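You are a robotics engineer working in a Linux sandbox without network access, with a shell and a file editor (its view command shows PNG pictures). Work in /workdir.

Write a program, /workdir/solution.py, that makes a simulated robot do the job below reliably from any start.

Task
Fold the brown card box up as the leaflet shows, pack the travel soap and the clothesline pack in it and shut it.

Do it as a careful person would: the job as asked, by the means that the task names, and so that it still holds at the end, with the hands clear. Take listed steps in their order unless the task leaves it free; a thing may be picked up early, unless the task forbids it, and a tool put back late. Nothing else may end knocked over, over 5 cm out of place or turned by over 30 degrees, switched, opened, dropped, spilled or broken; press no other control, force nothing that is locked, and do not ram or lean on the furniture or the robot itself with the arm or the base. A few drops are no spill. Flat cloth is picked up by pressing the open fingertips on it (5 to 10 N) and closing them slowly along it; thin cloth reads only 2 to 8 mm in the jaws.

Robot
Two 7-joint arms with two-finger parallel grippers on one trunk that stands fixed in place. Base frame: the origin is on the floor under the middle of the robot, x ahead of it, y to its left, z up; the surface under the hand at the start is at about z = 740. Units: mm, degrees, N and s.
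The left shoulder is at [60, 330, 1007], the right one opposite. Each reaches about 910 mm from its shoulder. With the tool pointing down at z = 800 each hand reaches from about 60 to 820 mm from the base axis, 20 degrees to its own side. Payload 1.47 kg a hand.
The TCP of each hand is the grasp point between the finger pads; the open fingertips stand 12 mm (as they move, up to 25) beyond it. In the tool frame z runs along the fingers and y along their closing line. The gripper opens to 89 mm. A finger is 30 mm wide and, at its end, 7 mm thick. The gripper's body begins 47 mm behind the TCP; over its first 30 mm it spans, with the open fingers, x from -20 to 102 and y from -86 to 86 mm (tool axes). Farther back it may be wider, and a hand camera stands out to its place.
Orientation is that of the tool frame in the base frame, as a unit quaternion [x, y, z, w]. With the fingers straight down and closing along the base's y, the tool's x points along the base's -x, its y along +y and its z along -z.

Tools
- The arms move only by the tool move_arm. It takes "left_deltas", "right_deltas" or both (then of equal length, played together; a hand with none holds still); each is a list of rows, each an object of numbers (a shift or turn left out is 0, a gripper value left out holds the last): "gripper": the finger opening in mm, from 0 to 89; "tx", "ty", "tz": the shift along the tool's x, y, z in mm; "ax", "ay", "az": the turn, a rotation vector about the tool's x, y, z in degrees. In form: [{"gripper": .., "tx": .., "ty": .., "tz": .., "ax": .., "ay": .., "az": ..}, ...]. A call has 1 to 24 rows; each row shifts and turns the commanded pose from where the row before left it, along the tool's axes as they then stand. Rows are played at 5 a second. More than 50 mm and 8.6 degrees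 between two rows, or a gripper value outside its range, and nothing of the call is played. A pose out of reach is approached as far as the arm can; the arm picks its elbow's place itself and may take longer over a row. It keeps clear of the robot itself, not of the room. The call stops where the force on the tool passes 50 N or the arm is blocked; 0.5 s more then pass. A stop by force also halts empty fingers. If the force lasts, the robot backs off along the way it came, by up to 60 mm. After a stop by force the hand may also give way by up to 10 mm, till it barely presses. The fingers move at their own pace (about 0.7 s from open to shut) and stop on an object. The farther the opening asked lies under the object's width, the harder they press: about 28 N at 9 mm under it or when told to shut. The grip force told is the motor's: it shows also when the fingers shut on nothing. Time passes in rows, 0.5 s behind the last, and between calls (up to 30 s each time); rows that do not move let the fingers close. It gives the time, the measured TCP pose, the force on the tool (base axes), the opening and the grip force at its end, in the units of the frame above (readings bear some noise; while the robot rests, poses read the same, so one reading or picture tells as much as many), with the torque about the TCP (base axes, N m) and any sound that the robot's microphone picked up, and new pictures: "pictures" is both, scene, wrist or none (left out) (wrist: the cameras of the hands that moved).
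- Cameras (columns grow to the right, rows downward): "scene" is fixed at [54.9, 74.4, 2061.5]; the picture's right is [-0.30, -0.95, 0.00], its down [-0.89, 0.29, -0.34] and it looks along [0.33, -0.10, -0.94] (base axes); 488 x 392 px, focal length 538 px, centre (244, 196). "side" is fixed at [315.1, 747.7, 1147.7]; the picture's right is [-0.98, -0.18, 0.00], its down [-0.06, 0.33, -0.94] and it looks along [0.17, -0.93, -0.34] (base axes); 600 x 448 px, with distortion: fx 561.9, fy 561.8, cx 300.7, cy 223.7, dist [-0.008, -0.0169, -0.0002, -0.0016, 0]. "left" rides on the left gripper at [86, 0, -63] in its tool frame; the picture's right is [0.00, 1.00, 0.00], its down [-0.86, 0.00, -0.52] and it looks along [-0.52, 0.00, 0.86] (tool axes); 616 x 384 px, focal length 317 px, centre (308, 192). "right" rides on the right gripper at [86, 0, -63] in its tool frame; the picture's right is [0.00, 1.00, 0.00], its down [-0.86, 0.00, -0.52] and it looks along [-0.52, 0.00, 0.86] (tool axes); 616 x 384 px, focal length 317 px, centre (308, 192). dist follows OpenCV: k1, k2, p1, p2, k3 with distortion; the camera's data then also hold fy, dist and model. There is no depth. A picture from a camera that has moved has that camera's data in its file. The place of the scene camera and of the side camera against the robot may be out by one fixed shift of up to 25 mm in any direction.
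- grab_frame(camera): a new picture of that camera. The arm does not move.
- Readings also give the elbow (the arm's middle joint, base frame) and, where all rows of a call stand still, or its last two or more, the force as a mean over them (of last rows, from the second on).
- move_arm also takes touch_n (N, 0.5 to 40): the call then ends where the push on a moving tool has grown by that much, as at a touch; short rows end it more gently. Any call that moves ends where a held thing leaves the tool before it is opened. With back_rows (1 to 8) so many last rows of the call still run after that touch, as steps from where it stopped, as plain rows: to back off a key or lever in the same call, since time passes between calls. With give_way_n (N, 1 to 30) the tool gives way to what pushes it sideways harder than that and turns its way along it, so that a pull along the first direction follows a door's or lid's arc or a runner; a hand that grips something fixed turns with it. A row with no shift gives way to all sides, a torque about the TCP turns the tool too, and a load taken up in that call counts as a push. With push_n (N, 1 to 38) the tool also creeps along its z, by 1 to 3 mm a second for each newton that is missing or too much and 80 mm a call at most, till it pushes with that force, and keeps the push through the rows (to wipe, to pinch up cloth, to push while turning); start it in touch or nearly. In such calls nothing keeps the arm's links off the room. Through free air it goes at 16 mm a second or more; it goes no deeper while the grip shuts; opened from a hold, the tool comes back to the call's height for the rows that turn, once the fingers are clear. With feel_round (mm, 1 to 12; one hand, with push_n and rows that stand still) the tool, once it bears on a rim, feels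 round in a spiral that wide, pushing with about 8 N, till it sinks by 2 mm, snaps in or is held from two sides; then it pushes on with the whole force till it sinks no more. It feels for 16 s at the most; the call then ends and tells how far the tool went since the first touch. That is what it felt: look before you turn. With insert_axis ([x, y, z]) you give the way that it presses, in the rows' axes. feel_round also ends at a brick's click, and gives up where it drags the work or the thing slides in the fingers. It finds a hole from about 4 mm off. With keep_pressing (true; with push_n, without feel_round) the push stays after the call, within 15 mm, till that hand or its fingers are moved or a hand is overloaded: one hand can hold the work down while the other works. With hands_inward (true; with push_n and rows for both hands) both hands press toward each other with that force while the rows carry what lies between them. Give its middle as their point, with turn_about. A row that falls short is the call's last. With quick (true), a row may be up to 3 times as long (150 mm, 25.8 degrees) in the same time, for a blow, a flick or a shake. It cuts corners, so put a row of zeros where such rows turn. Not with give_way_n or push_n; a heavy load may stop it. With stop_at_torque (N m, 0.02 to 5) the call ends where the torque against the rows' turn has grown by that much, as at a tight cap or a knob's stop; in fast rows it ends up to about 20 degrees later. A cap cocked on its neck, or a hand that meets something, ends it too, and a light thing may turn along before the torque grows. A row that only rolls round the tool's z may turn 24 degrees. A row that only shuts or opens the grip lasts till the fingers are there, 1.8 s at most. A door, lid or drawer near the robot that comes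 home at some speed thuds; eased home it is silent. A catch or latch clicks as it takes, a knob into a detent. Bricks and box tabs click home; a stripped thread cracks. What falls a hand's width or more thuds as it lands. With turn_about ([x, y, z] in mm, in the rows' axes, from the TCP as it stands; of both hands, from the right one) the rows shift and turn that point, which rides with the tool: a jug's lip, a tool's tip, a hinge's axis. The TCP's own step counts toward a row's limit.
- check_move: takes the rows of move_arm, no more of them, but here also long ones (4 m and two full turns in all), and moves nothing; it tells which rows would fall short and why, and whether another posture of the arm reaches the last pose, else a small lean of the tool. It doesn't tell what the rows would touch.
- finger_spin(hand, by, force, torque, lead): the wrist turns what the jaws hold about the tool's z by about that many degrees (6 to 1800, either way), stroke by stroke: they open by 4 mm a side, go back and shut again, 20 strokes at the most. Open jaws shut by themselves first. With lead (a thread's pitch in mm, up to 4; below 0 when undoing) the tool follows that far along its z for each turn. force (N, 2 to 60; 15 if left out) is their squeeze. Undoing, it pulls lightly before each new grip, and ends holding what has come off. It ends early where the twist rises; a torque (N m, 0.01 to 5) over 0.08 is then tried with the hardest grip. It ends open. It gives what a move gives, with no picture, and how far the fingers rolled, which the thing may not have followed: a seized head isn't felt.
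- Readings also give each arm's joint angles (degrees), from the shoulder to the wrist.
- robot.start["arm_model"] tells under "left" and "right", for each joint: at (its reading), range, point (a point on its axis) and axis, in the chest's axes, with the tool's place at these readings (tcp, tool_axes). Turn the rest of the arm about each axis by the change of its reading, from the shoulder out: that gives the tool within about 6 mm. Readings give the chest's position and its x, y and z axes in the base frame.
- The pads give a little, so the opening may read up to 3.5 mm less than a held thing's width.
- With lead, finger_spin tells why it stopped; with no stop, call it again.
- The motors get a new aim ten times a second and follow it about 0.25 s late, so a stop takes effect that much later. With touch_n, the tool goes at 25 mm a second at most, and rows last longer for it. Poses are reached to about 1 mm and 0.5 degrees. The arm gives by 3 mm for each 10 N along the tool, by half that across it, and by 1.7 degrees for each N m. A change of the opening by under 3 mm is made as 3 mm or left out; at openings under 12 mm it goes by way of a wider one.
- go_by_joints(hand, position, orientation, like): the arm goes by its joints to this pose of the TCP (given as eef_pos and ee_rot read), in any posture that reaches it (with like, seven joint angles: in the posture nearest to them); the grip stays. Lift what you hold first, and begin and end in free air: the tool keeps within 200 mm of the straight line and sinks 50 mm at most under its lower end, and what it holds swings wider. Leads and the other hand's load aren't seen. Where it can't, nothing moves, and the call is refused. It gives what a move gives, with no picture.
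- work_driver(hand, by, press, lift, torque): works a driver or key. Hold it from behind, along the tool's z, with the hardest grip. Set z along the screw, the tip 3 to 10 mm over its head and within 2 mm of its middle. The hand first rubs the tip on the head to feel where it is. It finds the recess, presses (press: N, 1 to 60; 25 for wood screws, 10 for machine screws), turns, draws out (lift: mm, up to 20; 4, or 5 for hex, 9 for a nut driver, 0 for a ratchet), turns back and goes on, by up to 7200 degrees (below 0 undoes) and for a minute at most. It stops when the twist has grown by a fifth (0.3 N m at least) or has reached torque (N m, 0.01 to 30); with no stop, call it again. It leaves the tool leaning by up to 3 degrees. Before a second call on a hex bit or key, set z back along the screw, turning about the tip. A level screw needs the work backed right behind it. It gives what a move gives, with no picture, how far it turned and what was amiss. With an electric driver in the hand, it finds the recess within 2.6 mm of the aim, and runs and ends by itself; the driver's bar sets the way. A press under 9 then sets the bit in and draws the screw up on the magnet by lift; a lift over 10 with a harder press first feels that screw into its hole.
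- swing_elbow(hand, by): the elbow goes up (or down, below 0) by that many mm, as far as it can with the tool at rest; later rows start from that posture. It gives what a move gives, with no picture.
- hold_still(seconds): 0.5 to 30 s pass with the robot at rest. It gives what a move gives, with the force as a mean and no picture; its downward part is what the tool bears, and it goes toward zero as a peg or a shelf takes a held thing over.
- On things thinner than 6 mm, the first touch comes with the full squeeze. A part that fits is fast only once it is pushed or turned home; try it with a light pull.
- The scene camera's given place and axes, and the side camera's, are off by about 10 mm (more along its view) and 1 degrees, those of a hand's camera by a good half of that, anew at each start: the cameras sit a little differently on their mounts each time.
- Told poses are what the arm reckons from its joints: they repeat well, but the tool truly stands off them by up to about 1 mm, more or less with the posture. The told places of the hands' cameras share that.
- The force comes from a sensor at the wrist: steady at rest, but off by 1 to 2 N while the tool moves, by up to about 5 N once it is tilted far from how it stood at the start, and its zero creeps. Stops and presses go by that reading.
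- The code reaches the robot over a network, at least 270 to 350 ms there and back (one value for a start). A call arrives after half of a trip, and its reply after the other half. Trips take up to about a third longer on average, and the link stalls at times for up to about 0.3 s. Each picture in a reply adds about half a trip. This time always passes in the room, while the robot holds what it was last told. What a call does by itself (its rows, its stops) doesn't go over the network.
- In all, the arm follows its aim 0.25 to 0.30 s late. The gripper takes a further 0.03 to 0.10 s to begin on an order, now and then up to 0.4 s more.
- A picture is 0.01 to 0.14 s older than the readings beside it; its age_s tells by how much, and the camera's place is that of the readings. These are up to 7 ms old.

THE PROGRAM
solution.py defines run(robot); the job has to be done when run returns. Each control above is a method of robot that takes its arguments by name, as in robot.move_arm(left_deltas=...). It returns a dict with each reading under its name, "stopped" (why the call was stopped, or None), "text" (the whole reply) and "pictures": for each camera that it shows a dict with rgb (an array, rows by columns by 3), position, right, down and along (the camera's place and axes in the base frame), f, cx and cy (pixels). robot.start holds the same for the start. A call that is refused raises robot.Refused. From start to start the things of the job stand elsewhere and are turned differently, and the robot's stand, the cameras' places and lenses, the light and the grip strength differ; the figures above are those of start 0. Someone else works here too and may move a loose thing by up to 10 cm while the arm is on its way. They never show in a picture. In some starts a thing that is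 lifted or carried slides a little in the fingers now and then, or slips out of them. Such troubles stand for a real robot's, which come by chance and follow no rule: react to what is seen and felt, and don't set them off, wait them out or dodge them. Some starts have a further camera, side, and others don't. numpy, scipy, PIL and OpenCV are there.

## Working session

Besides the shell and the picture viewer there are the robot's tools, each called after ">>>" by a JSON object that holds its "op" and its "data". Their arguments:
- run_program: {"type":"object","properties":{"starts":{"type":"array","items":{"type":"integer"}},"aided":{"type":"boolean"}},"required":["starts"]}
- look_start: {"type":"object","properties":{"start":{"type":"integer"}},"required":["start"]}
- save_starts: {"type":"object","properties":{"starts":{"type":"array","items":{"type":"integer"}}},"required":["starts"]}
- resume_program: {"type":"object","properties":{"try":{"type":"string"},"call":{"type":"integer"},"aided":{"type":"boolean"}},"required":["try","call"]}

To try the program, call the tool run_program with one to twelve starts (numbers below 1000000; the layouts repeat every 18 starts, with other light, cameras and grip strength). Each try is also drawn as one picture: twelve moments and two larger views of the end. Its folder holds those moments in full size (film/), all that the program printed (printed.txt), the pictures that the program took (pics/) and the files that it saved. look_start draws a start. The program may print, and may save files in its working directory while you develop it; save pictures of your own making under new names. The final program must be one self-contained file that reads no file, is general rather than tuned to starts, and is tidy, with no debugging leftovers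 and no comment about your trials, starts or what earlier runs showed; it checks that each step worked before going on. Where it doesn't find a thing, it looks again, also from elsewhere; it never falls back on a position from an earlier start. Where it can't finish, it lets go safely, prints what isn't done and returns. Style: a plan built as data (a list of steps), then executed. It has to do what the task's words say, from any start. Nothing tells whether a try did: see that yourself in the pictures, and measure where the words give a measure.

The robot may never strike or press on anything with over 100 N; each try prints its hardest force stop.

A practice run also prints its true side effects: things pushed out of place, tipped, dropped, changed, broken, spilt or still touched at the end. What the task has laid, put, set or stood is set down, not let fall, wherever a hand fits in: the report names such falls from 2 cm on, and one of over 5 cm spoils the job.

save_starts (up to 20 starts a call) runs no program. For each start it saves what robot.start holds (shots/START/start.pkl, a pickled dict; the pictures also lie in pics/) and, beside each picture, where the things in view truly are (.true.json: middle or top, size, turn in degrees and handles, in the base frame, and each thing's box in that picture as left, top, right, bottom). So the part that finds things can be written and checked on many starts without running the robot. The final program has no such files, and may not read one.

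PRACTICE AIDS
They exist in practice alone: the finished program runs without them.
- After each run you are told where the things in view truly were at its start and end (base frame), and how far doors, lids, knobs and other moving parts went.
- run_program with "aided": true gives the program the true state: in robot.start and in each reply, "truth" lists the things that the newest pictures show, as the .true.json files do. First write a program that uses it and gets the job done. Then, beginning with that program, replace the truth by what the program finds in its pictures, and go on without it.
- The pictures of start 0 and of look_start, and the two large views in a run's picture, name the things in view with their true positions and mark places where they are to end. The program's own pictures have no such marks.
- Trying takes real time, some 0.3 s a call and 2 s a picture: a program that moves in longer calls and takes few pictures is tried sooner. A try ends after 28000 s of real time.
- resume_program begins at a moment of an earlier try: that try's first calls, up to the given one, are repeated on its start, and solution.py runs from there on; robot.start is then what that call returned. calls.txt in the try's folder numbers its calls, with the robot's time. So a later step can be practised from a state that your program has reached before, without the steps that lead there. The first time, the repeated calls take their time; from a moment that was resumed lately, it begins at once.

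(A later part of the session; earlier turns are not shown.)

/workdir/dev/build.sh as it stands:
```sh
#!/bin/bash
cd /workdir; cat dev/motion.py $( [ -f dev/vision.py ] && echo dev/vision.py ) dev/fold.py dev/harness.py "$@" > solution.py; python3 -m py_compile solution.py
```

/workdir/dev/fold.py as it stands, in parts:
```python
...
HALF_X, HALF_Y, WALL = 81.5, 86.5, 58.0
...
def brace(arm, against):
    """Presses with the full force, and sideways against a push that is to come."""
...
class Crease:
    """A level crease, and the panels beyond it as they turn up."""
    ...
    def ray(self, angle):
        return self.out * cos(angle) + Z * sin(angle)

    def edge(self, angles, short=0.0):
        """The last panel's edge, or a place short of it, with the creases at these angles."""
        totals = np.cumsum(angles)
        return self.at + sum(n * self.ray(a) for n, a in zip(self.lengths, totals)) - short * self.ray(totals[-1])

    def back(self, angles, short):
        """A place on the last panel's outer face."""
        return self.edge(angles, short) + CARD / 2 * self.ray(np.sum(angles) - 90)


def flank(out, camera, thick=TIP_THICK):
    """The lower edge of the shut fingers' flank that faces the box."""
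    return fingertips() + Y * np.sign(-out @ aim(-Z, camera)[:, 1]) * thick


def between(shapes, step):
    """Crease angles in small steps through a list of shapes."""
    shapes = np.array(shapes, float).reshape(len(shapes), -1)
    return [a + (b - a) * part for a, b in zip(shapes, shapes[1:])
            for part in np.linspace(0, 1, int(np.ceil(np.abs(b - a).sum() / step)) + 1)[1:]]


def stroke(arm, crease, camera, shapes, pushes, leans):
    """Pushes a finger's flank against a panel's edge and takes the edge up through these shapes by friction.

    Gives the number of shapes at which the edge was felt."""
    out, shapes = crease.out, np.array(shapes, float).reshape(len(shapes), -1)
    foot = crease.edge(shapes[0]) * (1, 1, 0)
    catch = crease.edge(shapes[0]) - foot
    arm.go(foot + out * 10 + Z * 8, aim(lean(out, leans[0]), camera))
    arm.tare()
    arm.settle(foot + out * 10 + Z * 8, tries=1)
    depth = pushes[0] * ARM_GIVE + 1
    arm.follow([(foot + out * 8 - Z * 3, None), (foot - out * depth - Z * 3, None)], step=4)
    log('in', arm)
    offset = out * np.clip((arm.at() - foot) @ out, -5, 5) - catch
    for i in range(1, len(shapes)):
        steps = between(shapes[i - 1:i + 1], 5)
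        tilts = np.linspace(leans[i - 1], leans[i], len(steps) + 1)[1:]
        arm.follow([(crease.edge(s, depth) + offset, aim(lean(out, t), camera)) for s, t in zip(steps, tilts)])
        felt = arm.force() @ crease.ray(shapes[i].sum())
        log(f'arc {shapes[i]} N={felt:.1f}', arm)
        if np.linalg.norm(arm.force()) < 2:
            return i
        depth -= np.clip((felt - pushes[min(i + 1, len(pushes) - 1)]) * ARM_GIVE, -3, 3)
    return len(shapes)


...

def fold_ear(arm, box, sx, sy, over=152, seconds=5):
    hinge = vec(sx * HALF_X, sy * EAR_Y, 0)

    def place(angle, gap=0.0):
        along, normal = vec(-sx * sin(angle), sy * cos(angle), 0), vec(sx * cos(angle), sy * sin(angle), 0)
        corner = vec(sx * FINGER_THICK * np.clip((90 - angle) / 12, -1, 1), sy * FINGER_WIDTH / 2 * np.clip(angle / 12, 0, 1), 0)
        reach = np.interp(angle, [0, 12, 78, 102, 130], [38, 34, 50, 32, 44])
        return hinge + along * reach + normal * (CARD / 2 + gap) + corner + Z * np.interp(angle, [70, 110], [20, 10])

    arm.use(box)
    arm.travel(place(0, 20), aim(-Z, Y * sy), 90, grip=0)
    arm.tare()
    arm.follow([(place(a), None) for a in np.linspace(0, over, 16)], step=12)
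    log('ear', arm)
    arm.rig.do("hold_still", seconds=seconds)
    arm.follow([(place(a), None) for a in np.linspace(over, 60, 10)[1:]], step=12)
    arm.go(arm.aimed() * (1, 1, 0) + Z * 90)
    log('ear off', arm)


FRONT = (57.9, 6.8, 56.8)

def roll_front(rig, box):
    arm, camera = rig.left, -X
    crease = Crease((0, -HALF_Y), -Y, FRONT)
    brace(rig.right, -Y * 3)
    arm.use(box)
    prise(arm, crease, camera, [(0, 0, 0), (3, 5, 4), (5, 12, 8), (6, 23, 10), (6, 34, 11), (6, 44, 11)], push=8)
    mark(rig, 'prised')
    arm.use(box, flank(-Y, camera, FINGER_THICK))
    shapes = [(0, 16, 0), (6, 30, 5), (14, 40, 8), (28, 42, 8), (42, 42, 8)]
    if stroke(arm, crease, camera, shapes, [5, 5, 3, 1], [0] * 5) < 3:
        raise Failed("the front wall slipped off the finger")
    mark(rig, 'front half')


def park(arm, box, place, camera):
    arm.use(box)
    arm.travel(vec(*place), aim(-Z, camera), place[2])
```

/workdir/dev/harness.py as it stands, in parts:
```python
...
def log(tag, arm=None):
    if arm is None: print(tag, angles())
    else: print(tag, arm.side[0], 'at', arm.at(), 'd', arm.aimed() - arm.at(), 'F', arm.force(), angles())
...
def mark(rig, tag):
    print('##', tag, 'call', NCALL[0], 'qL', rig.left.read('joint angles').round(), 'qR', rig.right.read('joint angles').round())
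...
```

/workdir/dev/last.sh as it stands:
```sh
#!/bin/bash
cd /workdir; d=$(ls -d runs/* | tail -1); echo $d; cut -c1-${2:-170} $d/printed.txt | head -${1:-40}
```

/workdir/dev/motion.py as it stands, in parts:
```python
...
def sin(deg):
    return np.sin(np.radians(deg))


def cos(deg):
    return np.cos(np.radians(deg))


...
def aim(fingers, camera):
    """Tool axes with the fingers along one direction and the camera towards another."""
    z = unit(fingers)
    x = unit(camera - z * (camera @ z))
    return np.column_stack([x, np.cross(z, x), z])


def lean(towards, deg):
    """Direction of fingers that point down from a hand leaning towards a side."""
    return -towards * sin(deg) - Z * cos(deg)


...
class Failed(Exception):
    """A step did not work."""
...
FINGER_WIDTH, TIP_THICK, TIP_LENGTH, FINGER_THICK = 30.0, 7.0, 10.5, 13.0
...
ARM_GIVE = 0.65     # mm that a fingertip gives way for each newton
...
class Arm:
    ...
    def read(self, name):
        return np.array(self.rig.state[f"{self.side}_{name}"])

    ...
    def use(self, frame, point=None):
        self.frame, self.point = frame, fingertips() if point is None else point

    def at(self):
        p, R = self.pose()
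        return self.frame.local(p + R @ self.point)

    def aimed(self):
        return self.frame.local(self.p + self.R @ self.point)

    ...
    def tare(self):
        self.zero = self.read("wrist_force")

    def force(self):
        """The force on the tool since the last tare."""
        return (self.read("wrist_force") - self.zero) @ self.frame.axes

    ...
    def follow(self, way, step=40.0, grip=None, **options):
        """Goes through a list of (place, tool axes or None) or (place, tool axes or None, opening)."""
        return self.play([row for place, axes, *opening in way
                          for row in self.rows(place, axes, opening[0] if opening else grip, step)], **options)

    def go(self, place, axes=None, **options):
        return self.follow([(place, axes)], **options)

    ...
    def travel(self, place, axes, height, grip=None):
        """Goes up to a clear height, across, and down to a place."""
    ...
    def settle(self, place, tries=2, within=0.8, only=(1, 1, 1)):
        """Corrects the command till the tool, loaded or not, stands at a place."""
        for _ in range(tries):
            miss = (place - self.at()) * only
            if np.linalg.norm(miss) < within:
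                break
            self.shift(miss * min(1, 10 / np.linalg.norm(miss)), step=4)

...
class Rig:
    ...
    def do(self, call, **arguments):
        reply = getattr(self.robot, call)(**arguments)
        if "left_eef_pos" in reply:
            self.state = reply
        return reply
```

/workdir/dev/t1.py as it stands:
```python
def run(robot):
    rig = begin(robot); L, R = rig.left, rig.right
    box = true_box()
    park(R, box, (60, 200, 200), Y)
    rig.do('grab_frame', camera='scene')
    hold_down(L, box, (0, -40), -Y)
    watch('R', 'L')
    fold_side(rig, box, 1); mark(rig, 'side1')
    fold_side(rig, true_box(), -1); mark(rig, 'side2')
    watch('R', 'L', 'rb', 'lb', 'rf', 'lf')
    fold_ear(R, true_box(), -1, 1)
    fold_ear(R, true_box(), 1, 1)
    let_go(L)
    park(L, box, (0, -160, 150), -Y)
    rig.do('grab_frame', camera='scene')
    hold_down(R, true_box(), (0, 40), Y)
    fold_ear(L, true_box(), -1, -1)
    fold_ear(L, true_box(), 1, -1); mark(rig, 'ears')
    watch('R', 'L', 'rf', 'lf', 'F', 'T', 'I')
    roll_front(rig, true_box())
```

```bash
cd /workdir && for d in runs/010* runs/011* runs/012* runs/013*; do echo == $d; cut -c1-120 $d/printed.txt | grep -v '>>' | sed -e 's/cmd \[[^]]*\]//' | head -26; done
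```

```text
== runs/010_start14
 l  at [ -6.1 -30.    3.4] F [ 0.1 -0.9  5.6] w 70.5 [] [523.0, -153.0, 741.0] 172.0 0
 l  at [ -5.9 -29.6   2.1] F [ 4.1 -3.7 25.7] w 73.2 [] [523.0, -153.0, 741.0] 172.0 0
down r  at [147.   30.3  -0.6] F [1.4 0.6 3.4] w 88.8 [] [525.0, -155.0, 741.0] 172.0 0
in r  at [140.5  29.7  -0.4] F [ 2.  -0.3  2.9] w 88.8 [0.0] [525.0, -155.0, 741.0] 172.0 0
      l  at [ -6.2 -28.7   3.7] F [ 0.3 -0.1  2.9] w 69.9 [] [525.0, -155.0, 741.0] 172.0 0
in r  at [137.4  29.6  -0.4] F [1.6 0.  3. ] w 88.8 [0.0] [525.0, -155.0, 741.0] 172.0 0
      l  at [ -6.2 -28.8   3.7] F [0.2 0.  2.9] w 69.9 [] [525.0, -155.0, 741.0] 172.0 0
in r  at [135.5  30.1  -0.3] F [ 4.  -0.2  3.8] w 88.8 [-0.0] [527.0, -154.0, 741.0] 172.0 0
      l  at [ -6.7 -29.2   3.8] F [-0.5  0.3  2.5] w 69.6 [] [527.0, -154.0, 741.0] 172.0 0
2 r  at [133.6  30.7   0.8] F [ 1.4  0.2 -0.1] w 88.8 [1.0] [529.0, -154.0, 741.0] 173.0 0
      l  at [ -6.8 -29.3   3.4] F [-0.7 -0.2  3. ] w 69.6 [] [529.0, -154.0, 741.0] 173.0 0
5 r  at [132.3  29.9   4.3] F [ 0.  -0.3 -0.3] w 88.8 [1.1] [529.0, -154.0, 741.0] 173.0 0
      l  at [ -6.8 -29.5   3.4] F [-0.5 -0.5  3.2] w 69.6 [] [529.0, -154.0, 741.0] 173.0 0
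9 r  at [131.7  30.2   7.4] F [-0.1 -0.1 -0.3] w 88.8 [1.1] [529.0, -154.0, 741.0] 173.0 0
      l  at [ -6.8 -29.5   3.4] F [-0.5 -0.4  3.4] w 69.6 [] [529.0, -154.0, 741.0] 173.0 0
14 r  at [130.1  30.6  12. ] F [ 0.2  0.2 -0.3] w 88.8 [1.1] [529.0, -154.0, 741.0] 173.0 0
      l  at [ -6.8 -29.5   3.4] F [-0.5 -0.5  3.2] w 69.6 [] [529.0, -154.0, 741.0] 173.0 0
20 r  at [128.9  29.8  16.8] F [ 0.1 -0.6  0.4] w 88.8 [1.1] [529.0, -154.0, 741.0] 173.0 0
      l  at [ -6.8 -29.5   3.4] F [-0.7 -0.3  3.1] w 69.6 [] [529.0, -154.0, 741.0] 173.0 0
30 r  at [123.5  30.4  24. ] F [ 0.1 -0.4 -0.3] w 88.8 [1.1] [529.0, -154.0, 741.0] 173.0 0
      l  at [ -6.8 -29.5   3.4] F [-0.5 -0.4  3.4] w 69.6 [] [529.0, -154.0, 741.0] 173.0 0
off r  at [150.1  29.7  29.2] F [0.2 0.  0.2] w 88.8 [1.1] [529.0, -154.0, 741.0] 173.0 0
== runs/011_start14
 l  at [ -6.1 -30.    3.4] F [ 0.1 -0.9  5.6] w 70.5 [] [523.0, -153.0, 741.0] 172.0 0
 l  at [ -7.4 -29.6   2.5] F [ 7.3 -5.5 24.4] w 72.3 [] [524.0, -154.0, 741.0] 172.0 0
down r  at [146.9  30.3  -0.7] F [2.4 1.1 5.5] w 88.8 [] [524.0, -154.0, 741.0] 172.0 0
in r  at [139.8  30.6  -0.5] F [ 1.6 -0.4  2.7] w 88.8 [0.0] [524.0, -154.0, 741.0] 172.0 0
      l  at [ -7.8 -29.2   2.5] F [ 6.9 -5.5 25.5] w 72.3 [] [524.0, -154.0, 741.0] 172.0 0
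in r  at [138.4  30.2  -0.4] F [ 4.2 -0.7  3.1] w 88.8 [-0.0] [524.0, -154.0, 741.0] 172.0 0
      l  at [ -7.9 -29.1   2.6] F [ 6.8 -5.1 25.1] w 72.3 [] [524.0, -154.0, 741.0] 172.0 0
in r  at [137.7  30.3  -0.7] F [6.2 1.2 5.5] w 89.1 [-0.0] [525.0, -154.0, 741.0] 172.0 0
      l  at [ -8.5 -29.    2.4] F [ 5.4 -4.  24. ] w 72.3 [] [525.0, -154.0, 741.0] 172.0 0
2 r  at [136.8  31.    0.2] F [ 3.3 -0.   0. ] w 88.8 [0.6] [526.0, -155.0, 741.0] 172.0 0
      l  at [ -8.9 -28.8   2.2] F [ 5.7 -3.7 23.6] w 72.3 [] [526.0, -155.0, 741.0] 172.0 0
5 r  at [136.2  31.2   1.7] F [ 3.9 -0.6 -0.9] w 88.8 [2.4] [526.0, -155.0, 741.0] 172.0 0
      l  at [ -9.2 -28.6   2.5] F [ 5.4 -3.8 23.7] w 72.0 [] [526.0, -155.0, 741.0] 172.0 0
9 r  at [136.   31.1   6.2] F [ 2.9  0.2 -1.8] w 88.8 [6.0] [526.0, -155.0, 741.0] 172.0 0
      l  at [ -9.2 -28.6   2.4] F [ 5.3 -3.8 23.5] w 72.3 [] [526.0, -155.0, 741.0] 172.0 0
14 r  at [131.5  30.6  12.1] F [ 0.4 -0.4  0. ] w 88.8 [0.5] [526.0, -155.0, 741.0] 172.0 0
      l  at [ -9.2 -28.6   2.4] F [ 5.2 -3.8 23.6] w 72.3 [] [526.0, -155.0, 741.0] 172.0 0
20 r  at [130.1  30.6  17.3] F [-0.2 -0.4 -0.3] w 88.8 [0.5] [526.0, -155.0, 741.0] 172.0 0
      l  at [ -9.3 -28.5   2.3] F [ 5.6 -3.8 23.9] w 72.3 [] [526.0, -155.0, 741.0] 172.0 0
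30 r  at [126.5  30.1  25.8] F [0.3 0.1 0.4] w 88.8 [0.5] [526.0, -155.0, 741.0] 172.0 0
      l  at [ -9.3 -28.5   2.4] F [ 5.3 -3.7 23.5] w 72.3 [] [526.0, -155.0, 741.0] 172.0 0
off r  at [149.5  30.1  29.4] F [ 0.   0.  -0.1] w 88.8 [0.5] [526.0, -155.0, 741.0] 172.0 0
== runs/012_start14
 l  at [-15.6 -40.4   3.7] F [ 1.7 -1.3  4.7] w 50.4 [] [523.0, -153.0, 741.0] 172.0 0
 l  at [-14.3 -40.1   2.7] F [ 1.1 -0.6 27.1] w 52.5 [] [523.0, -153.0, 741.0] 172.0 0
down r  at [147.3  30.1  -0.6] F [3.2 0.7 5.6] w 88.8 [] [523.0, -153.0, 741.0] 172.0 0
in r  at [138.9  29.5  -0.7] F [12.3  0.1  7.6] w 89.1 [-0.0, 0.0] [523.0, -153.0, 741.0] 172.0 0
      l  at [-14.1 -40.    2.7] F [ 0.3 -0.5 26.7] w 52.8 [] [523.0, -153.0, 741.0] 172.0 0
8 r  at [135.9  31.3   5.3] F [ 7.5 -0.3 -1.1] w 89.1 [5.9, 0.0] [526.0, -154.0, 741.0] 173.0 0
      l  at [-15.1 -40.3   2.5] F [ 2.  -0.6 27.9] w 51.9 [] [526.0, -154.0, 741.0] 173.0 0
16 r  at [134.2  31.5  13. ] F [ 9.4 -0.5 -1.7] w 89.1 [13.6, 0.0] [526.0, -154.0, 741.0] 173.0 0
      l  at [-15.4 -40.3   2.5] F [ 0.9 -0.5 27.5] w 51.9 [] [526.0, -154.0, 741.0] 173.0 0
24 r  at [130.6  32.1  19.7] F [ 9.   0.5 -1.3] w 89.1 [19.8, 0.0] [527.0, -154.0, 741.0] 173.0 0
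      l  at [-15.8 -40.3   2.4] F [ 0.3 -0.1 27.2] w 51.9 [] [527.0, -154.0, 741.0] 173.0 0
32 r  at [127.3  31.8  27. ] F [9.8 1.5 0.4] w 89.1 [27.3, 0.0] [527.0, -154.0, 741.0] 173.0 0
      l  at [-15.9 -40.3   2.4] F [ 0.2  0.1 27.1] w 51.9 [] [527.0, -154.0, 741.0] 173.0 0
 r  at [110.1  30.1  33.5] F [-0.2  0.1 -0.1] w 88.8 [7.8, 0.0] [528.0, -154.0, 741.0] 173.0 0
back r  at [124.9  30.   25.3] F [-0.   0.1  0.3] w 88.8 [7.8, 0.0] [528.0, -154.0, 741.0] 173.0 0
 r  at [94.4 30.1 35.9] F [ 0.5 -0.  -0.1] w 88.8 [7.8, 0.0] [528.0, -154.0, 741.0] 173.0 0
 r  at [82.6 30.2 38.8] F [ 0.4 -0.1 -0.3] w 88.8 [7.8, 0.0] [528.0, -154.0, 741.0] 173.0 0
off r  at [129.8  29.9  30.8] F [-0.  -0.4 -0.2] w 88.8 [7.8, 0.0] [528.0, -154.0, 741.0] 173.0 0
off r  at [129.7  30.2  30.7] F [ 0.1  0.1 -0.4] w 88.8 [7.8, 0.0] [528.0, -154.0, 741.0] 173.0 0
== runs/013_start14
[ 53.9  -4.4 -16.3 120.6  35.1  47.4 107. ]
 l  at [ -4.  -34.2   3.2] F [-1.3 -0.7 33.1] w 21.6 [] [523.0, -153.0, 741.0] 172.0 0
===== pad3
in r  at [139.3  35.5  -0.4] F [11.1 -0.4  7.6] w 89.1 [-0.0] [523.0, -153.0, 741.0] 172.0 0
up r  at [136.7  35.8  13.6] F [ 8.8 -1.2 -1.6] w 89.1 [14.2] [524.0, -153.0, 741.0] 172.0 0
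wait r  at [136.6  36.   13.6] F [ 8.5 -1.3 -1.5] w 89.1 [14.3] [524.0, -154.0, 741.0] 172.0 0
off r  at [150.6  34.7   9.3] F [-0.   0.2 -0.1] w 88.8 [0.1] [524.0, -154.0, 741.0] 172.0 0
===== out0
in r  at [138.8  33.9  -0.8] F [13.8 -1.2 10.9] w 0.0 [0.0] [524.0, -154.0, 741.0] 172.0 0
up r  at [136.1  35.2  13.2] F [ 7.7 -2.1 -2.3] w 0.0 [13.7] [524.0, -154.0, 741.0] 173.0 0
wait r  at [135.9  35.4  13.2] F [ 7.9 -1.6 -1.6] w 0.0 [13.7] [524.0, -154.0, 741.0] 173.0 0
off r  at [149.2  35.4  10.1] F [-0.2 -0.3  0.3] w 0.0 [0.1] [524.0, -154.0, 741.0] 173.0 0
===== out-8
in r  at [139.   34.   -1.3] F [14.5 -1.  13.2] w 0.0 [0.0] [524.0, -154.0, 741.0] 173.0 0
up r  at [136.5  35.2  12.2] F [ 7.5 -2.1 -2.1] w 0.0 [13.1] [525.0, -154.0, 741.0] 173.0 0
wait r  at [136.3  35.3  12.3] F [ 7.1 -1.7 -2.3] w 0.0 [13.2] [525.0, -154.0, 741.0] 173.0 0
off r  at [149.   35.    9.6] F [-0.1 -0.1 -0.3] w 0.0 [0.1] [525.0, -154.0, 741.0] 173.0 0
===== out+8
in r  at [134.9  34.2   2.3] F [ 8.   0.6 14.1] w 0.0 [-0.0] [525.0, -154.0, 741.0] 173.0 0
up r  at [130.4  34.8  17.9] F [ 0.2 -0.3 -0.2] w 0.0 [-0.0] [525.0, -154.0, 741.0] 173.0 0
wait r  at [130.6  35.   17.5] F [ 0.   0.  -0.2] w 0.0 [0.0] [525.0, -154.0, 741.0] 173.0 0
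off r  at [149.6  35.3  10. ] F [-0.3 -0.  -0.3] w 0.0 [0.0] [525.0, -154.0, 741.0] 173.0 0
```

```bash
cd /workdir
python3 - <<'EOF'
s = open('dev/fold.py').read()
a = s.index('def stroke'); b = s.index('def fold_ear')
s = s[:a] + '''def sprung(angles):
    """The angles at which creases come to rest after they have been bent so far."""
    return np.maximum(0.57 * (np.asarray(angles, float) - 13.5), 0)


def stroke(arm, crease, camera, shapes, push):
    """Pushes a finger's flank against a panel's edge and takes the edge up through these shapes by friction.

    Gives the last shape at which the edge was felt."""
    out, foot = crease.out, crease.edge(shapes[0]) * (1, 1, 0)
    catch = crease.edge(shapes[0]) - foot
    foot += out * (FINGER_THICK - TIP_THICK) * (catch[2] > TIP_LENGTH - 2)
    arm.go(foot + out * 16 + Z * 8, aim(lean(out, -3), camera))
    arm.tare()
    arm.settle(foot + out * 16 + Z * 8, tries=1)
    depth = push * ARM_GIVE
    arm.follow([(foot + out * 9 - Z * 3, None), (foot - out * depth - Z * 3, None)], step=4)
    log('in', arm)
    offset = foot + out * np.clip((arm.at() - foot) @ out, -5, 5) - crease.edge(shapes[0])
    for last, shape in zip(shapes, shapes[1:]):
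        arm.follow([(crease.edge(s, depth) + offset, None) for s in between([last, shape], 4)])
        felt = arm.force() @ crease.ray(shape.sum())
        log(f'arc {shape} N={felt:.1f}', arm)
        if np.linalg.norm(arm.force()) < 2:
            return last
        depth -= np.clip((felt - push) * ARM_GIVE, -2, 3) * (shape.sum() < 40)
    return shapes[-1]


def lift_edge(arm, crease, camera, shapes, push=11.5):
    """Takes a flat panel up by its edge. A stroke that slips leaves the edge raised for the next one."""
    shapes = np.array(shapes, float).reshape(len(shapes), -1)
    rest = np.zeros(shapes.shape[1])
    clear = crease.edge(rest) + crease.out * 22
    arm.use(arm.frame, flank(crease.out, camera))
    arm.travel(clear + Z * 25, aim(-Z, camera), 130, grip=0)
    for _ in range(5):
        first = rest + 4 * shapes[0] / shapes[0].sum()
        felt = stroke(arm, crease, camera, [rest, first] + [s for s in shapes if s.sum() > first.sum() + 3], push)
        if felt.sum() == shapes[-1].sum():
            return
        rest = np.maximum(rest, sprung(felt))
        arm.go(clear * (1, 1, 0) + Z * arm.aimed()[2], step=8)
        log('off', arm)
    raise Failed("a panel could not be lifted off the table")


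def fold_panel(arm, crease, camera, slide, over, seconds):
    """Folds a flat panel so far over that it springs back to stand upright."""
    lift_edge(arm, crease, camera, [12, 22, 34, 47, 60])
    arc = [(crease.back(a, 7) + slide, None) for a in [[90]] + between([90, over], 10)]
    arm.follow([(crease.back([75], 9), aim(-Z, camera)), (crease.back([90], 7), None)] + arc, step=8)
    log('over', arm)
    arm.rig.do("hold_still", seconds=seconds)
    arm.follow(arc[-2::-1] + [(crease.back([90], 7) + slide + crease.out * 30, None)], step=8)
    log('back', arm)


def fold_side(rig, box, sx):
    brace(rig.left, X * sx * 5)
    rig.right.use(box)
    fold_panel(rig.right, Crease((sx * HALF_X, 45), X * sx, WALL), Y, Y * 0, 148, 15)


''' + s[b:]
a = s.index('def roll_front'); b = s.index('def park')
s = s[:a] + '''def roll_front(rig, box):
    arm, camera = rig.left, -X
    crease = Crease((0, -HALF_Y), -Y, FRONT)
    brace(rig.right, -Y * 5)
    arm.use(box)
    lift_edge(arm, crease, camera, [(0, 7, 5), (0, 14, 10), (0, 25, 11), (0, 37, 11), (0, 50, 11)])
    mark(rig, 'front curled')


''' + s[b:]
open('dev/fold.py','w').write(s)
EOF
sed -i 's/hold_down(L, box, (0, -40), -Y)/hold_down(L, box, (0, -30), -Y, 25)/' dev/t1.py
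dev/build.sh dev/t1.py
```

```text
(no output)
```

>>> {"op": "run_program", "data": {"starts": [14], "aided": true}}

```text
start 14: the program ran to its end; ended at 251 s after 101 calls; force stops 0; side effects: kit box is still touched; picture: runs/019_start14/film.png
truly, at the start (base frame, mm): brown card box middle [523.0, -153.0, 741.0], turned 172.0 degrees; travel soap middle [465.0, 140.0, 753.0], turned -90.0 degrees; brown card box inside top [523.0, -155.0, 743.0], turned 172.0 degrees; clothesline pack middle [555.0, 140.0, 753.0], turned -90.0 degrees; blue goods tray middle [510.0, 140.0, 746.0], turned -90.0 degrees; brown card box right side middle [414.0, -138.0, 741.0], turned to -0.0 degrees (shut 90.0, open 0.0); brown card box right back ear middle [398.0, -249.0, 741.0], turned to 0.0 degrees (shut 90.0, open 0.0); brown card box back wall middle [507.0, -268.0, 741.0], turned to -0.0 degrees (shut 90.0, open 0.0); brown card box right front ear middle [430.0, -26.0, 741.0], turned to -0.0 degrees (shut 90.0, open 0.0); brown card box right lid wing middle [392.0, -367.0, 741.0], turned to 0.0 degrees (shut 90.0, open 0.0); brown card box inner wall middle [548.0, 25.0, 741.0], turned to -0.0 degrees (shut 90.0, open 0.0); brown card box front wall middle [539.0, -39.0, 741.0], turned to -0.0 degrees (shut 90.0, open 0.0); brown card box lid middle [492.0, -377.0, 741.0], turned to 0.0 degrees (shut 90.0, open 0.0); brown card box wall top middle [544.0, -7.0, 741.0], turned to -0.0 degrees (shut 90.0, open 0.0); brown card box left side middle [633.0, -169.0, 741.0], turned to -0.0 degrees (shut 90.0, open 0.0); brown card box left back ear middle [617.0, -280.0, 741.0], turned to 0.0 degrees (shut 90.0, open 0.0)
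truly, at the end (base frame, mm): brown card box middle [527.0, -153.0, 741.0], turned 173.0 degrees; travel soap middle [471.0, 128.0, 753.0], turned -90.0 degrees; brown card box inside top [527.0, -155.0, 743.0], turned 173.0 degrees; clothesline pack middle [561.0, 128.0, 753.0], turned -90.0 degrees; brown card box inner wall middle [549.0, 26.0, 742.0], turned to -0.0 degrees (shut 90.0, open 0.0); brown card box wall top middle [545.0, -6.0, 742.0], turned to -0.0 degrees (shut 90.0, open 0.0); brown card box right back ear middle [456.0, -231.0, 777.0], turned to 85.4 degrees (shut 90.0, open 0.0); brown card box left back ear middle [578.0, -246.0, 778.0], turned to 84.4 degrees (shut 90.0, open 0.0); brown card box back wall middle [513.0, -268.0, 741.0], turned to 0.1 degrees (shut 90.0, open 0.0); brown card box front wall middle [541.0, -38.0, 742.0], turned to 0.0 degrees (shut 90.0, open 0.0); brown card box right side middle [439.0, -142.0, 770.0], turned to 74.9 degrees (shut 90.0, open 0.0); brown card box left side middle [616.0, -164.0, 769.0], turned to 73.4 degrees (shut 90.0, open 0.0); brown card box right front ear middle [477.0, -61.0, 777.0], turned to 85.7 degrees (shut 90.0, open 0.0); brown card box left front ear middle [599.0, -76.0, 778.0], turned to 85.0 degrees (shut 90.0, open 0.0); blue goods tray middle [516.0, 128.0, 746.0], turned -90.0 degrees; brown card box lid middle [500.0, -378.0, 742.0], turned to -0.0 degrees (shut 90.0, open 0.0)
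truly, parts that move: brown card box right side turns from 90 (shut) to 0 (open) degrees: -0 at the start, -0 to 141.3 on the way, 74.9 at the end; brown card box right back ear turns from 90 (shut) to 0 (open) degrees: 0 at the start, -13.6 to 146.4 on the way, 85.4 at the end; brown card box back wall turns from 90 (shut) to 0 (open) degrees: -0 at the start, -0 to 0.1 on the way, 0.1 at the end; brown card box right front ear turns from 90 (shut) to 0 (open) degrees: -0 at the start, -13.6 to 145.9 on the way, 85.7 at the end; brown card box right lid wing turns from 90 (shut) to 0 (open) degrees: 0 at the start, 0 to 0 on the way, 0 at the end; brown card box inner wall turns from 90 (shut) to 0 (open) degrees: -0 at the start, -0 to -0 on the way, -0 at the end; brown card box front wall turns from 90 (shut) to 0 (open) degrees: -0 at the start, -0 to -0 on the way, 0 at the end; brown card box lid turns from 90 (shut) to 0 (open) degrees: 0 at the start, 0 to 0 on the way, -0 at the end
7.   8.  50. 103.]
ear r at [-46.9  60.5  10.2] d [ 0.3 -0.3 -0.2] F [0.4 1.  0.2] R=84 L=79 rb=-1 lb=145 rf=-1 lf=-1 box 525,-154,172
ear off r at [-55.8 122.9  90.5] d [ 0.1 -0.5 -0.5] F [ 0.1  0.4 -0.9] R=84 L=74 rb=-1 lb=84 rf=-1 lf=-1 box 525,-154,172
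ear r at [46.7 58.7 11.3] d [-0.2  1.5 -1.3] F [0.1 0.8 1.3] R=78 L=74 rb=146 lb=84 rf=-1 lf=-1 box 526,-154,173
ear off r at [ 55.9 121.6  90.7] d [-0.2  0.8 -0.7] F [-0.5  0.3  0.1] R=70 L=74 rb=85 lb=84 rf=-1 lf=-1 box 526,-154,173
let go l at [ -1.  -29.4  13.2] d [0. 0. 0.] F [0.5 0.4 0. ] R=70 L=74 rb=85 lb=84 rf=-1 lf=-1 box 526,-154,173
brace r at [-0.6 40.7  2.1] d [0. 0. 0.] F [ 0.3  1.7 33. ] R=70 L=74 rb=85 lb=84 rf=-1 lf=-1 box 527,-154,173
ear l at [-47.2 -59.5  10.2] d [ 0.7 -0.6 -0.2] F [0.5 0.3 1.8] R=70 L=77 rb=85 lb=84 rf=-1 lf=145 box 527,-153,173
ear off l at [ -55.5 -121.9   90.3] d [-0.3 -0.6 -0.3] F [ 0.2 -0.2  0.4] R=70 L=73 rb=85 lb=84 rf=-1 lf=85 box 527,-153,173
ear l at [ 46.8 -59.6  10.6] d [-0.3 -0.5 -0.6] F [-0.5 -0.6  1.6] R=80 L=73 rb=85 lb=84 rf=146 lf=85 box 527,-153,173
ear off l at [  55.2 -121.6   90.9] d [ 0.6 -0.9 -0.9] F [-0.1 -0.2  0.4] R=75 L=73 rb=85 lb=84 rf=86 lf=85 box 527,-153,173
## ears call 88 qL [ 56.  25. -19. 105.  10.  52. 116.] qR [ 20.  20.  -8. 130.  46.  29.  70.]
brace r at [-1.  40.6  2. ] d [0. 0. 0.] F [ 0.8  4.4 35.2] R=75 L=73 rf=86 lf=85 F=0 T=-0 I=-0 box 527,-153,173
in l at [  -6.3 -206.2    9.5] d [  6.3   5.7 -12.5] F [-3.2 -7.2 10.8] R=75 L=73 rf=86 lf=85 F=0 T=-0 I=-0 box 527,-153,173
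arc [0.  2.3 1.7] N=-1.1 l at [   0.6 -198.5    4.9] d [-0.6 -0.1 -1.2] F [-2.8  0.8 -5.5] R=75 L=73 rf=86 lf=85 F=0 T=-0 I=-0 box 527,-153,173
arc [0. 7. 5.] N=-2.1 l at [   1.1 -196.1   10.9] d [-1.1  0.4 -0.2] F [-2.1  0.7 -6.7] R=75 L=73 rf=86 lf=85 F=0 T=-0 I=-0 box 527,-153,173
arc [ 0. 14. 10.] N=-3.4 l at [   0.8 -190.5   20.2] d [-0.8 -0.2 -0.1] F [-2.   0.6 -7. ] R=75 L=73 rf=86 lf=85 F=0 T=-0 I=-0 box 527,-153,173
arc [ 0. 25. 11.] N=-4.5 l at [   0.5 -183.7   28.5] d [-0.5 -0.1 -0.2] F [-2.1  0.7 -6.7] R=75 L=73 rf=86 lf=85 F=0 T=-0 I=-0 box 527,-153,173
arc [ 0. 37. 11.] N=-5.4 l at [   0.5 -175.9   35.6] d [-0.5  0.2 -0.8] F [-1.9  0.4 -6.9] R=75 L=73 rf=86 lf=85 F=0 T=-0 I=-0 box 527,-153,173
arc [ 0. 50. 11.] N=-6.4 l at [   0.9 -167.4   41.8] d [-0.9  0.3 -0.5] F [-1.7  0.9 -6.8] R=75 L=73 rf=86 lf=85 F=0 T=-0 I=-0 box 527,-153,173
## front curled call 101 qL [ 42.  33. -10.  99.   4.  50.  24.] qR [ 21.  20.  -8. 130.  46.  29.  70.]
```

```bash
cd /workdir && dev/last.sh 32 140 | grep -v brace
```

```text
runs/019_start14
in r at [137.5  44.3  -1.3] d [-5.5  0.7 -1.7] F [12.4 -1.6 10.2] R=-0 L=0 box 524,-154,172
arc [4.] N=10.3 r at [136.8  45.3   0.7] d [-6.8 -0.3  2.8] F [10.4 -3.4 -0.4] R=2 L=0 box 524,-154,172
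arc [12.] N=11.3 r at [135.6  46.1   6.5] d [-7.4 -1.1  3.8] F [11.7 -2.7 -0.7] R=8 L=0 box 525,-154,172
arc [22.] N=11.2 r at [133.4  46.3  14.8] d [-7.9 -1.3  3.8] F [12.4 -1.4 -0.9] R=16 L=0 box 525,-154,172
arc [34.] N=12.5 r at [128.9  46.2  25.2] d [-8.5 -1.2  2.4] F [13.3 -1.6  2.5] R=27 L=0 box 525,-154,173
arc [47.] N=14.5 r at [121.4  46.2  35.6] d [-7.7 -1.2  1. ] F [14.4  0.9  6.4] R=40 L=0 box 525,-154,173
arc [60.] N=18.0 r at [109.8  46.2  45.7] d [-5.3 -1.2 -2.4] F [13.7  2.4 12.9] R=56 L=0 box 525,-154,173
over r at [39.4 44.9 32.7] d [-0.4  0.1 -2.9] F [4.6 0.6 7.7] R=140 L=0 box 525,-154,173
back r at [113.6  45.5  51.7] d [-0.6 -0.5  0.8] F [0.1 0.1 0. ] R=84 L=0 box 525,-154,173
## side1 call 28 qL [43. 42. -4. 96. 45. 33. 86.] qR [ 27.  -3.  -4. 149.  -0.  35. 122.]
in r at [-135.8   43.4    0.9] d [ 3.7  1.6 -3.9] F [-3.6 -0.   6. ] R=84 L=-0 box 525,-154,173
arc [4.] N=-0.3 r at [-129.1   44.     3.6] d [ 0.9  1.  -0.1] F [ 0.3 -0.1  0.4] R=84 L=-0 box 525,-154,173
off r at [-162.2   43.6    3.6] d [ 0.7  1.4 -0.1] F [0.8 0.1 0.1] R=84 L=0 box 525,-154,173
in r at [-137.3   43.7   -0.6] d [ 5.3  1.3 -2.4] F [-9.3 -1.5 -0.4] R=84 L=1 box 525,-154,173
arc [4.] N=11.2 r at [-136.2   44.1    7. ] d [ 6.5  0.9 -3.5] F [-11.2  -1.3  -0.1] R=84 L=8 box 525,-154,173
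arc [12.] N=10.9 r at [-134.9   44.    13. ] d [ 6.4  1.  -2.5] F [-11.3  -1.6  -0.5] R=84 L=14 box 525,-154,173
arc [22.] N=10.0 r at [-131.2   44.1   22.2] d [ 5.6  0.9 -3.5] F [-10.7  -0.7   0.1] R=84 L=24 box 525,-154,173
arc [34.] N=9.4 r at [-126.    44.3   31.5] d [ 6.1  0.7 -4.1] F [-9.7 -0.6  2.5] R=84 L=35 box 525,-154,173
arc [47.] N=9.8 r at [-118.3   44.2   40.6] d [ 6.5  0.8 -5.8] F [-9.1 -0.3  4.9] R=84 L=47 box 525,-154,172
arc [60.] N=8.7 r at [-109.4   44.    47.6] d [ 6.3  1.  -6.4] F [-7.7  0.3  5.6] R=84 L=58 box 525,-154,172
over r at [-42.7  43.9  34.3] d [ 3.6  1.1 -4.5] F [-3.8 -0.5  6.1] R=84 L=137 box 525,-154,172
back r at [-113.6   44.2   53.4] d [ 0.6  0.8 -0.9] F [ 0.4 -0.1  0.3] R=84 L=83 box 525,-154,172
## side2 call 51 qL [43. 42. -4. 95. 44. 36. 87.] qR [ 21.  33. -11.  97.   8.  50. 103.]
```

View /workdir/runs/019_start14/film.png

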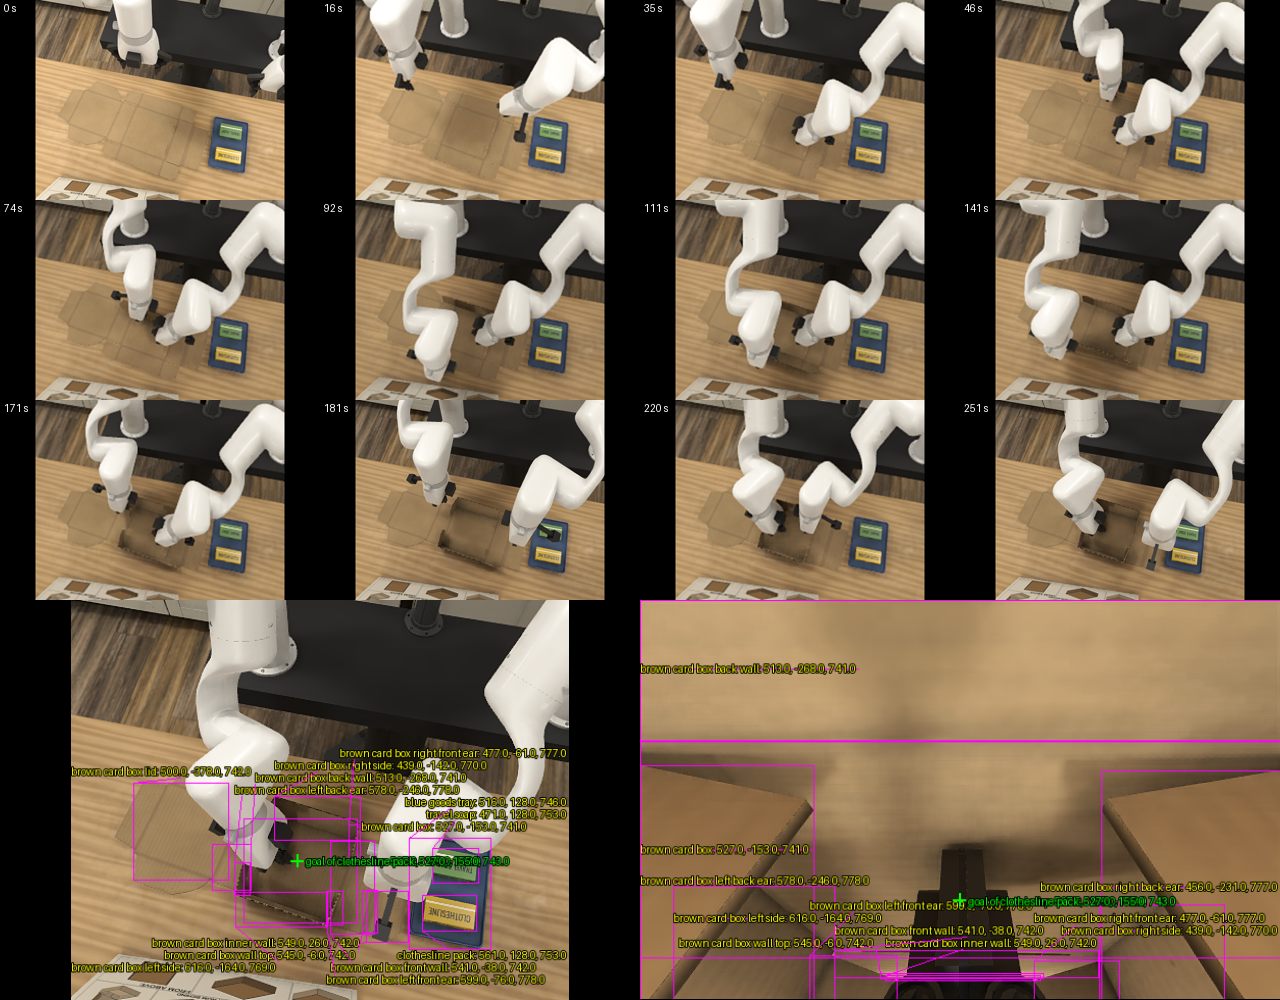

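```bash
cd /workdir && cat > dev/layouts.py <<'EOF'
import json, glob, numpy as np, cv2
def things(s):
    T = {}
    for f in sorted(glob.glob(f'/workdir/shots/{s}/pics/*.true.json')):
        for t in json.load(open(f))['things']: T[t['name']] = t
    return T
if __name__ == '__main__':
    half = [(0,-208),(76,-208),(83,-144),(139,-142),(139,142),(83,145),(77,150),(126,203),(126,281),(77,299),(72,308),(61,356),(0,356)]
    outline = np.array(half + [(-x,y) for x,y in half[::-1]], float)
    img = np.full((3*270, 6*260+0, 3), 255, np.uint8)
    for s in range(18):
        T = things(s); b, t, l = T['brown card box'], T['blue goods tray'], T.get('box leaflet')
        print(s, 'box', b['centre'][:2], b['yaw'], 'tray', t['centre'][:2], t['yaw'], 'leaf', l and (l['centre'][:2], l['yaw'], l['size']))
        ox, oy = (s%6)*260, (s//6)*270
        def px(P): P=np.array(P,float); return np.stack([ox+ (330-P[:,1])*0.25, oy+(1050-P[:,0])*0.25],1).round().astype(np.int32)
        def poly(c, yaw, pts):
            a=np.radians(yaw); R=np.array([[np.cos(a),-np.sin(a)],[np.sin(a),np.cos(a)]]); return np.array(c[:2])+np.array(pts)@R.T
        def rect(w,h): return [(-w/2,-h/2),(w/2,-h/2),(w/2,h/2),(-w/2,h/2)]
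        cv2.polylines(img,[px(poly(b['centre'],b['yaw'],outline))],True,(0,80,160),1)
        cv2.polylines(img,[px(poly(b['centre'],b['yaw'],rect(163,173)))],True,(0,80,160),1)
        cv2.polylines(img,[px(poly(t['centre'],t['yaw'],rect(130,190)))],True,(255,0,0),1)
        if l: cv2.polylines(img,[px(poly(l['centre'],l['yaw'],rect(*l['size'][:2])))],True,(0,0,0),1)
        for sh in ((60,330),(60,-330)): cv2.circle(img,tuple(px([sh])[0].tolist()),3,(0,0,255),-1)
        cv2.rectangle(img,(ox,oy),(ox+259,oy+269),(200,200,200)); cv2.putText(img,str(s),(ox+5,oy+15),0,0.5,(0,0,0))
    cv2.imwrite('/workdir/view/a.png', img)
EOF
python3 dev/layouts.py
```

```text
0 box [532.0, -72.0] 149.0 tray [507.0, 231.0] -93.0 leaf None
1 box [469.0, -163.0] 172.0 tray [460.0, 140.0] -90.0 leaf None
2 box [529.0, -148.0] -151.0 tray [560.0, 190.0] -90.0 leaf None
3 box [469.0, -192.0] -180.0 tray [510.0, 90.0] -90.0 leaf None
4 box [495.0, -295.0] 165.0 tray [410.0, 40.0] -90.0 leaf None
5 box [388.0, -125.0] -169.0 tray [410.0, 240.0] -90.0 leaf NoneTraceback (most recent call last):
  File "/workdir/dev/layouts.py", line 12, in <module>
    T = things(s); b, t, l = T['brown card box'], T['blue goods tray'], T.get('box leaflet')
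                                                  ~^^^^^^^^^^^^^^^^^^^
KeyError: 'blue goods tray'
```

View /workdir/view/a.png

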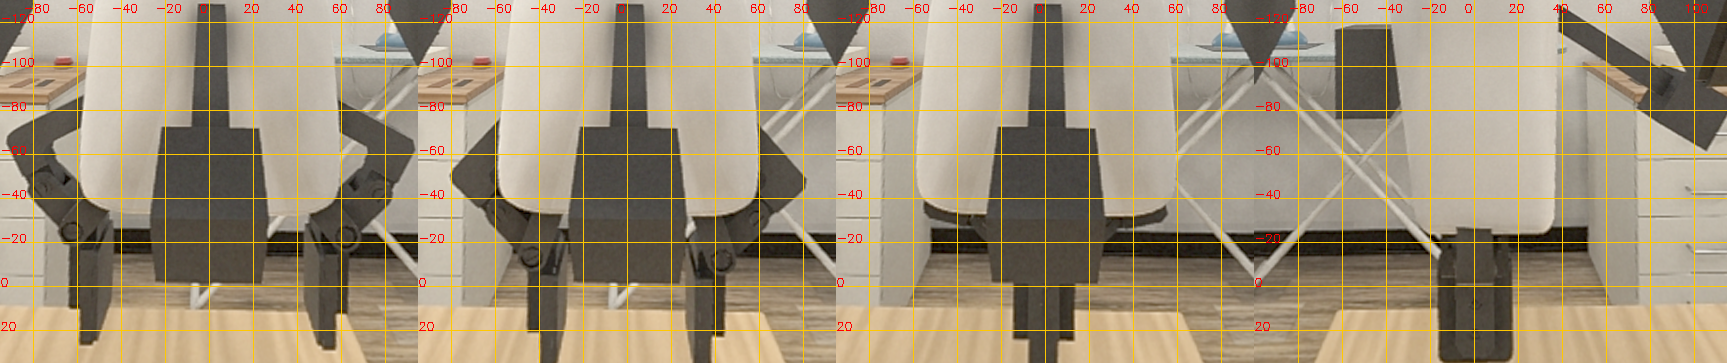

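```bash
cd /workdir && python3 - <<'EOF'
import re
s=open('dev/layouts.py').read()
s=s.replace("T['blue goods tray'], T.get('box leaflet')","T.get('blue goods tray'), T.get('box leaflet')\n        if t is None:\n            print(s, [n for n in T if 'brown' not in n]); a, c = T['travel soap'], T['clothesline pack']; t = dict(centre=list((np.array(a['centre'])+c['centre'])/2), yaw=a['yaw'])")
s=s.replace("        if l: cv2.polylines","        if not l: l = dict(centre=[t['centre'][0]+320,-210], yaw=-90, size=[420,193])\n        if l: cv2.polylines")
open('dev/layouts.py','w').write(s)
EOF
python3 dev/layouts.py | cut -c1-130
```

```text
0 box [532.0, -72.0] 149.0 tray [507.0, 231.0] -93.0 leaf None
1 box [469.0, -163.0] 172.0 tray [460.0, 140.0] -90.0 leaf None
2 box [529.0, -148.0] -151.0 tray [560.0, 190.0] -90.0 leaf None
3 box [469.0, -192.0] -180.0 tray [510.0, 90.0] -90.0 leaf None
4 box [495.0, -295.0] 165.0 tray [410.0, 40.0] -90.0 leaf None
5 box [388.0, -125.0] -169.0 tray [410.0, 240.0] -90.0 leaf None
6 ['travel soap', 'clothesline pack']
6 box [453.0, -130.0] 145.0 tray [np.float64(460.0), np.float64(177.5)] -92.0 leaf None
7 box [449.0, -111.0] -161.0 tray [460.0, 240.0] -90.0 leaf None
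8 box [512.0, -176.0] 144.0 tray [560.0, 140.0] -90.0 leaf None
9 box [603.0, -146.0] 158.0 tray [560.0, 140.0] -90.0 leaf None
10 box [384.0, -176.0] 159.0 tray [410.0, 140.0] -90.0 leaf ([723.0, -192.0], -97.0, [420.0, 193.0, 265.0])
11 box [415.0, -279.0] -169.0 tray [410.0, 140.0] -90.0 leaf None
12 box [445.0, -139.0] 158.0 tray [505.0, 152.0] -94.0 leaf None
13 box [486.0, -151.0] 154.0 tray [506.0, 201.0] -122.0 leaf None
14 box [523.0, -153.0] 172.0 tray [510.0, 140.0] -90.0 leaf None
15 box [380.0, -285.0] -180.0 tray [409.0, 31.0] -84.0 leaf None
16 box [521.0, -115.0] 157.0 tray [507.0, 189.0] -91.0 leaf None
17 box [383.0, -143.0] 175.0 tray [410.0, 190.0] -90.0 leaf None
```

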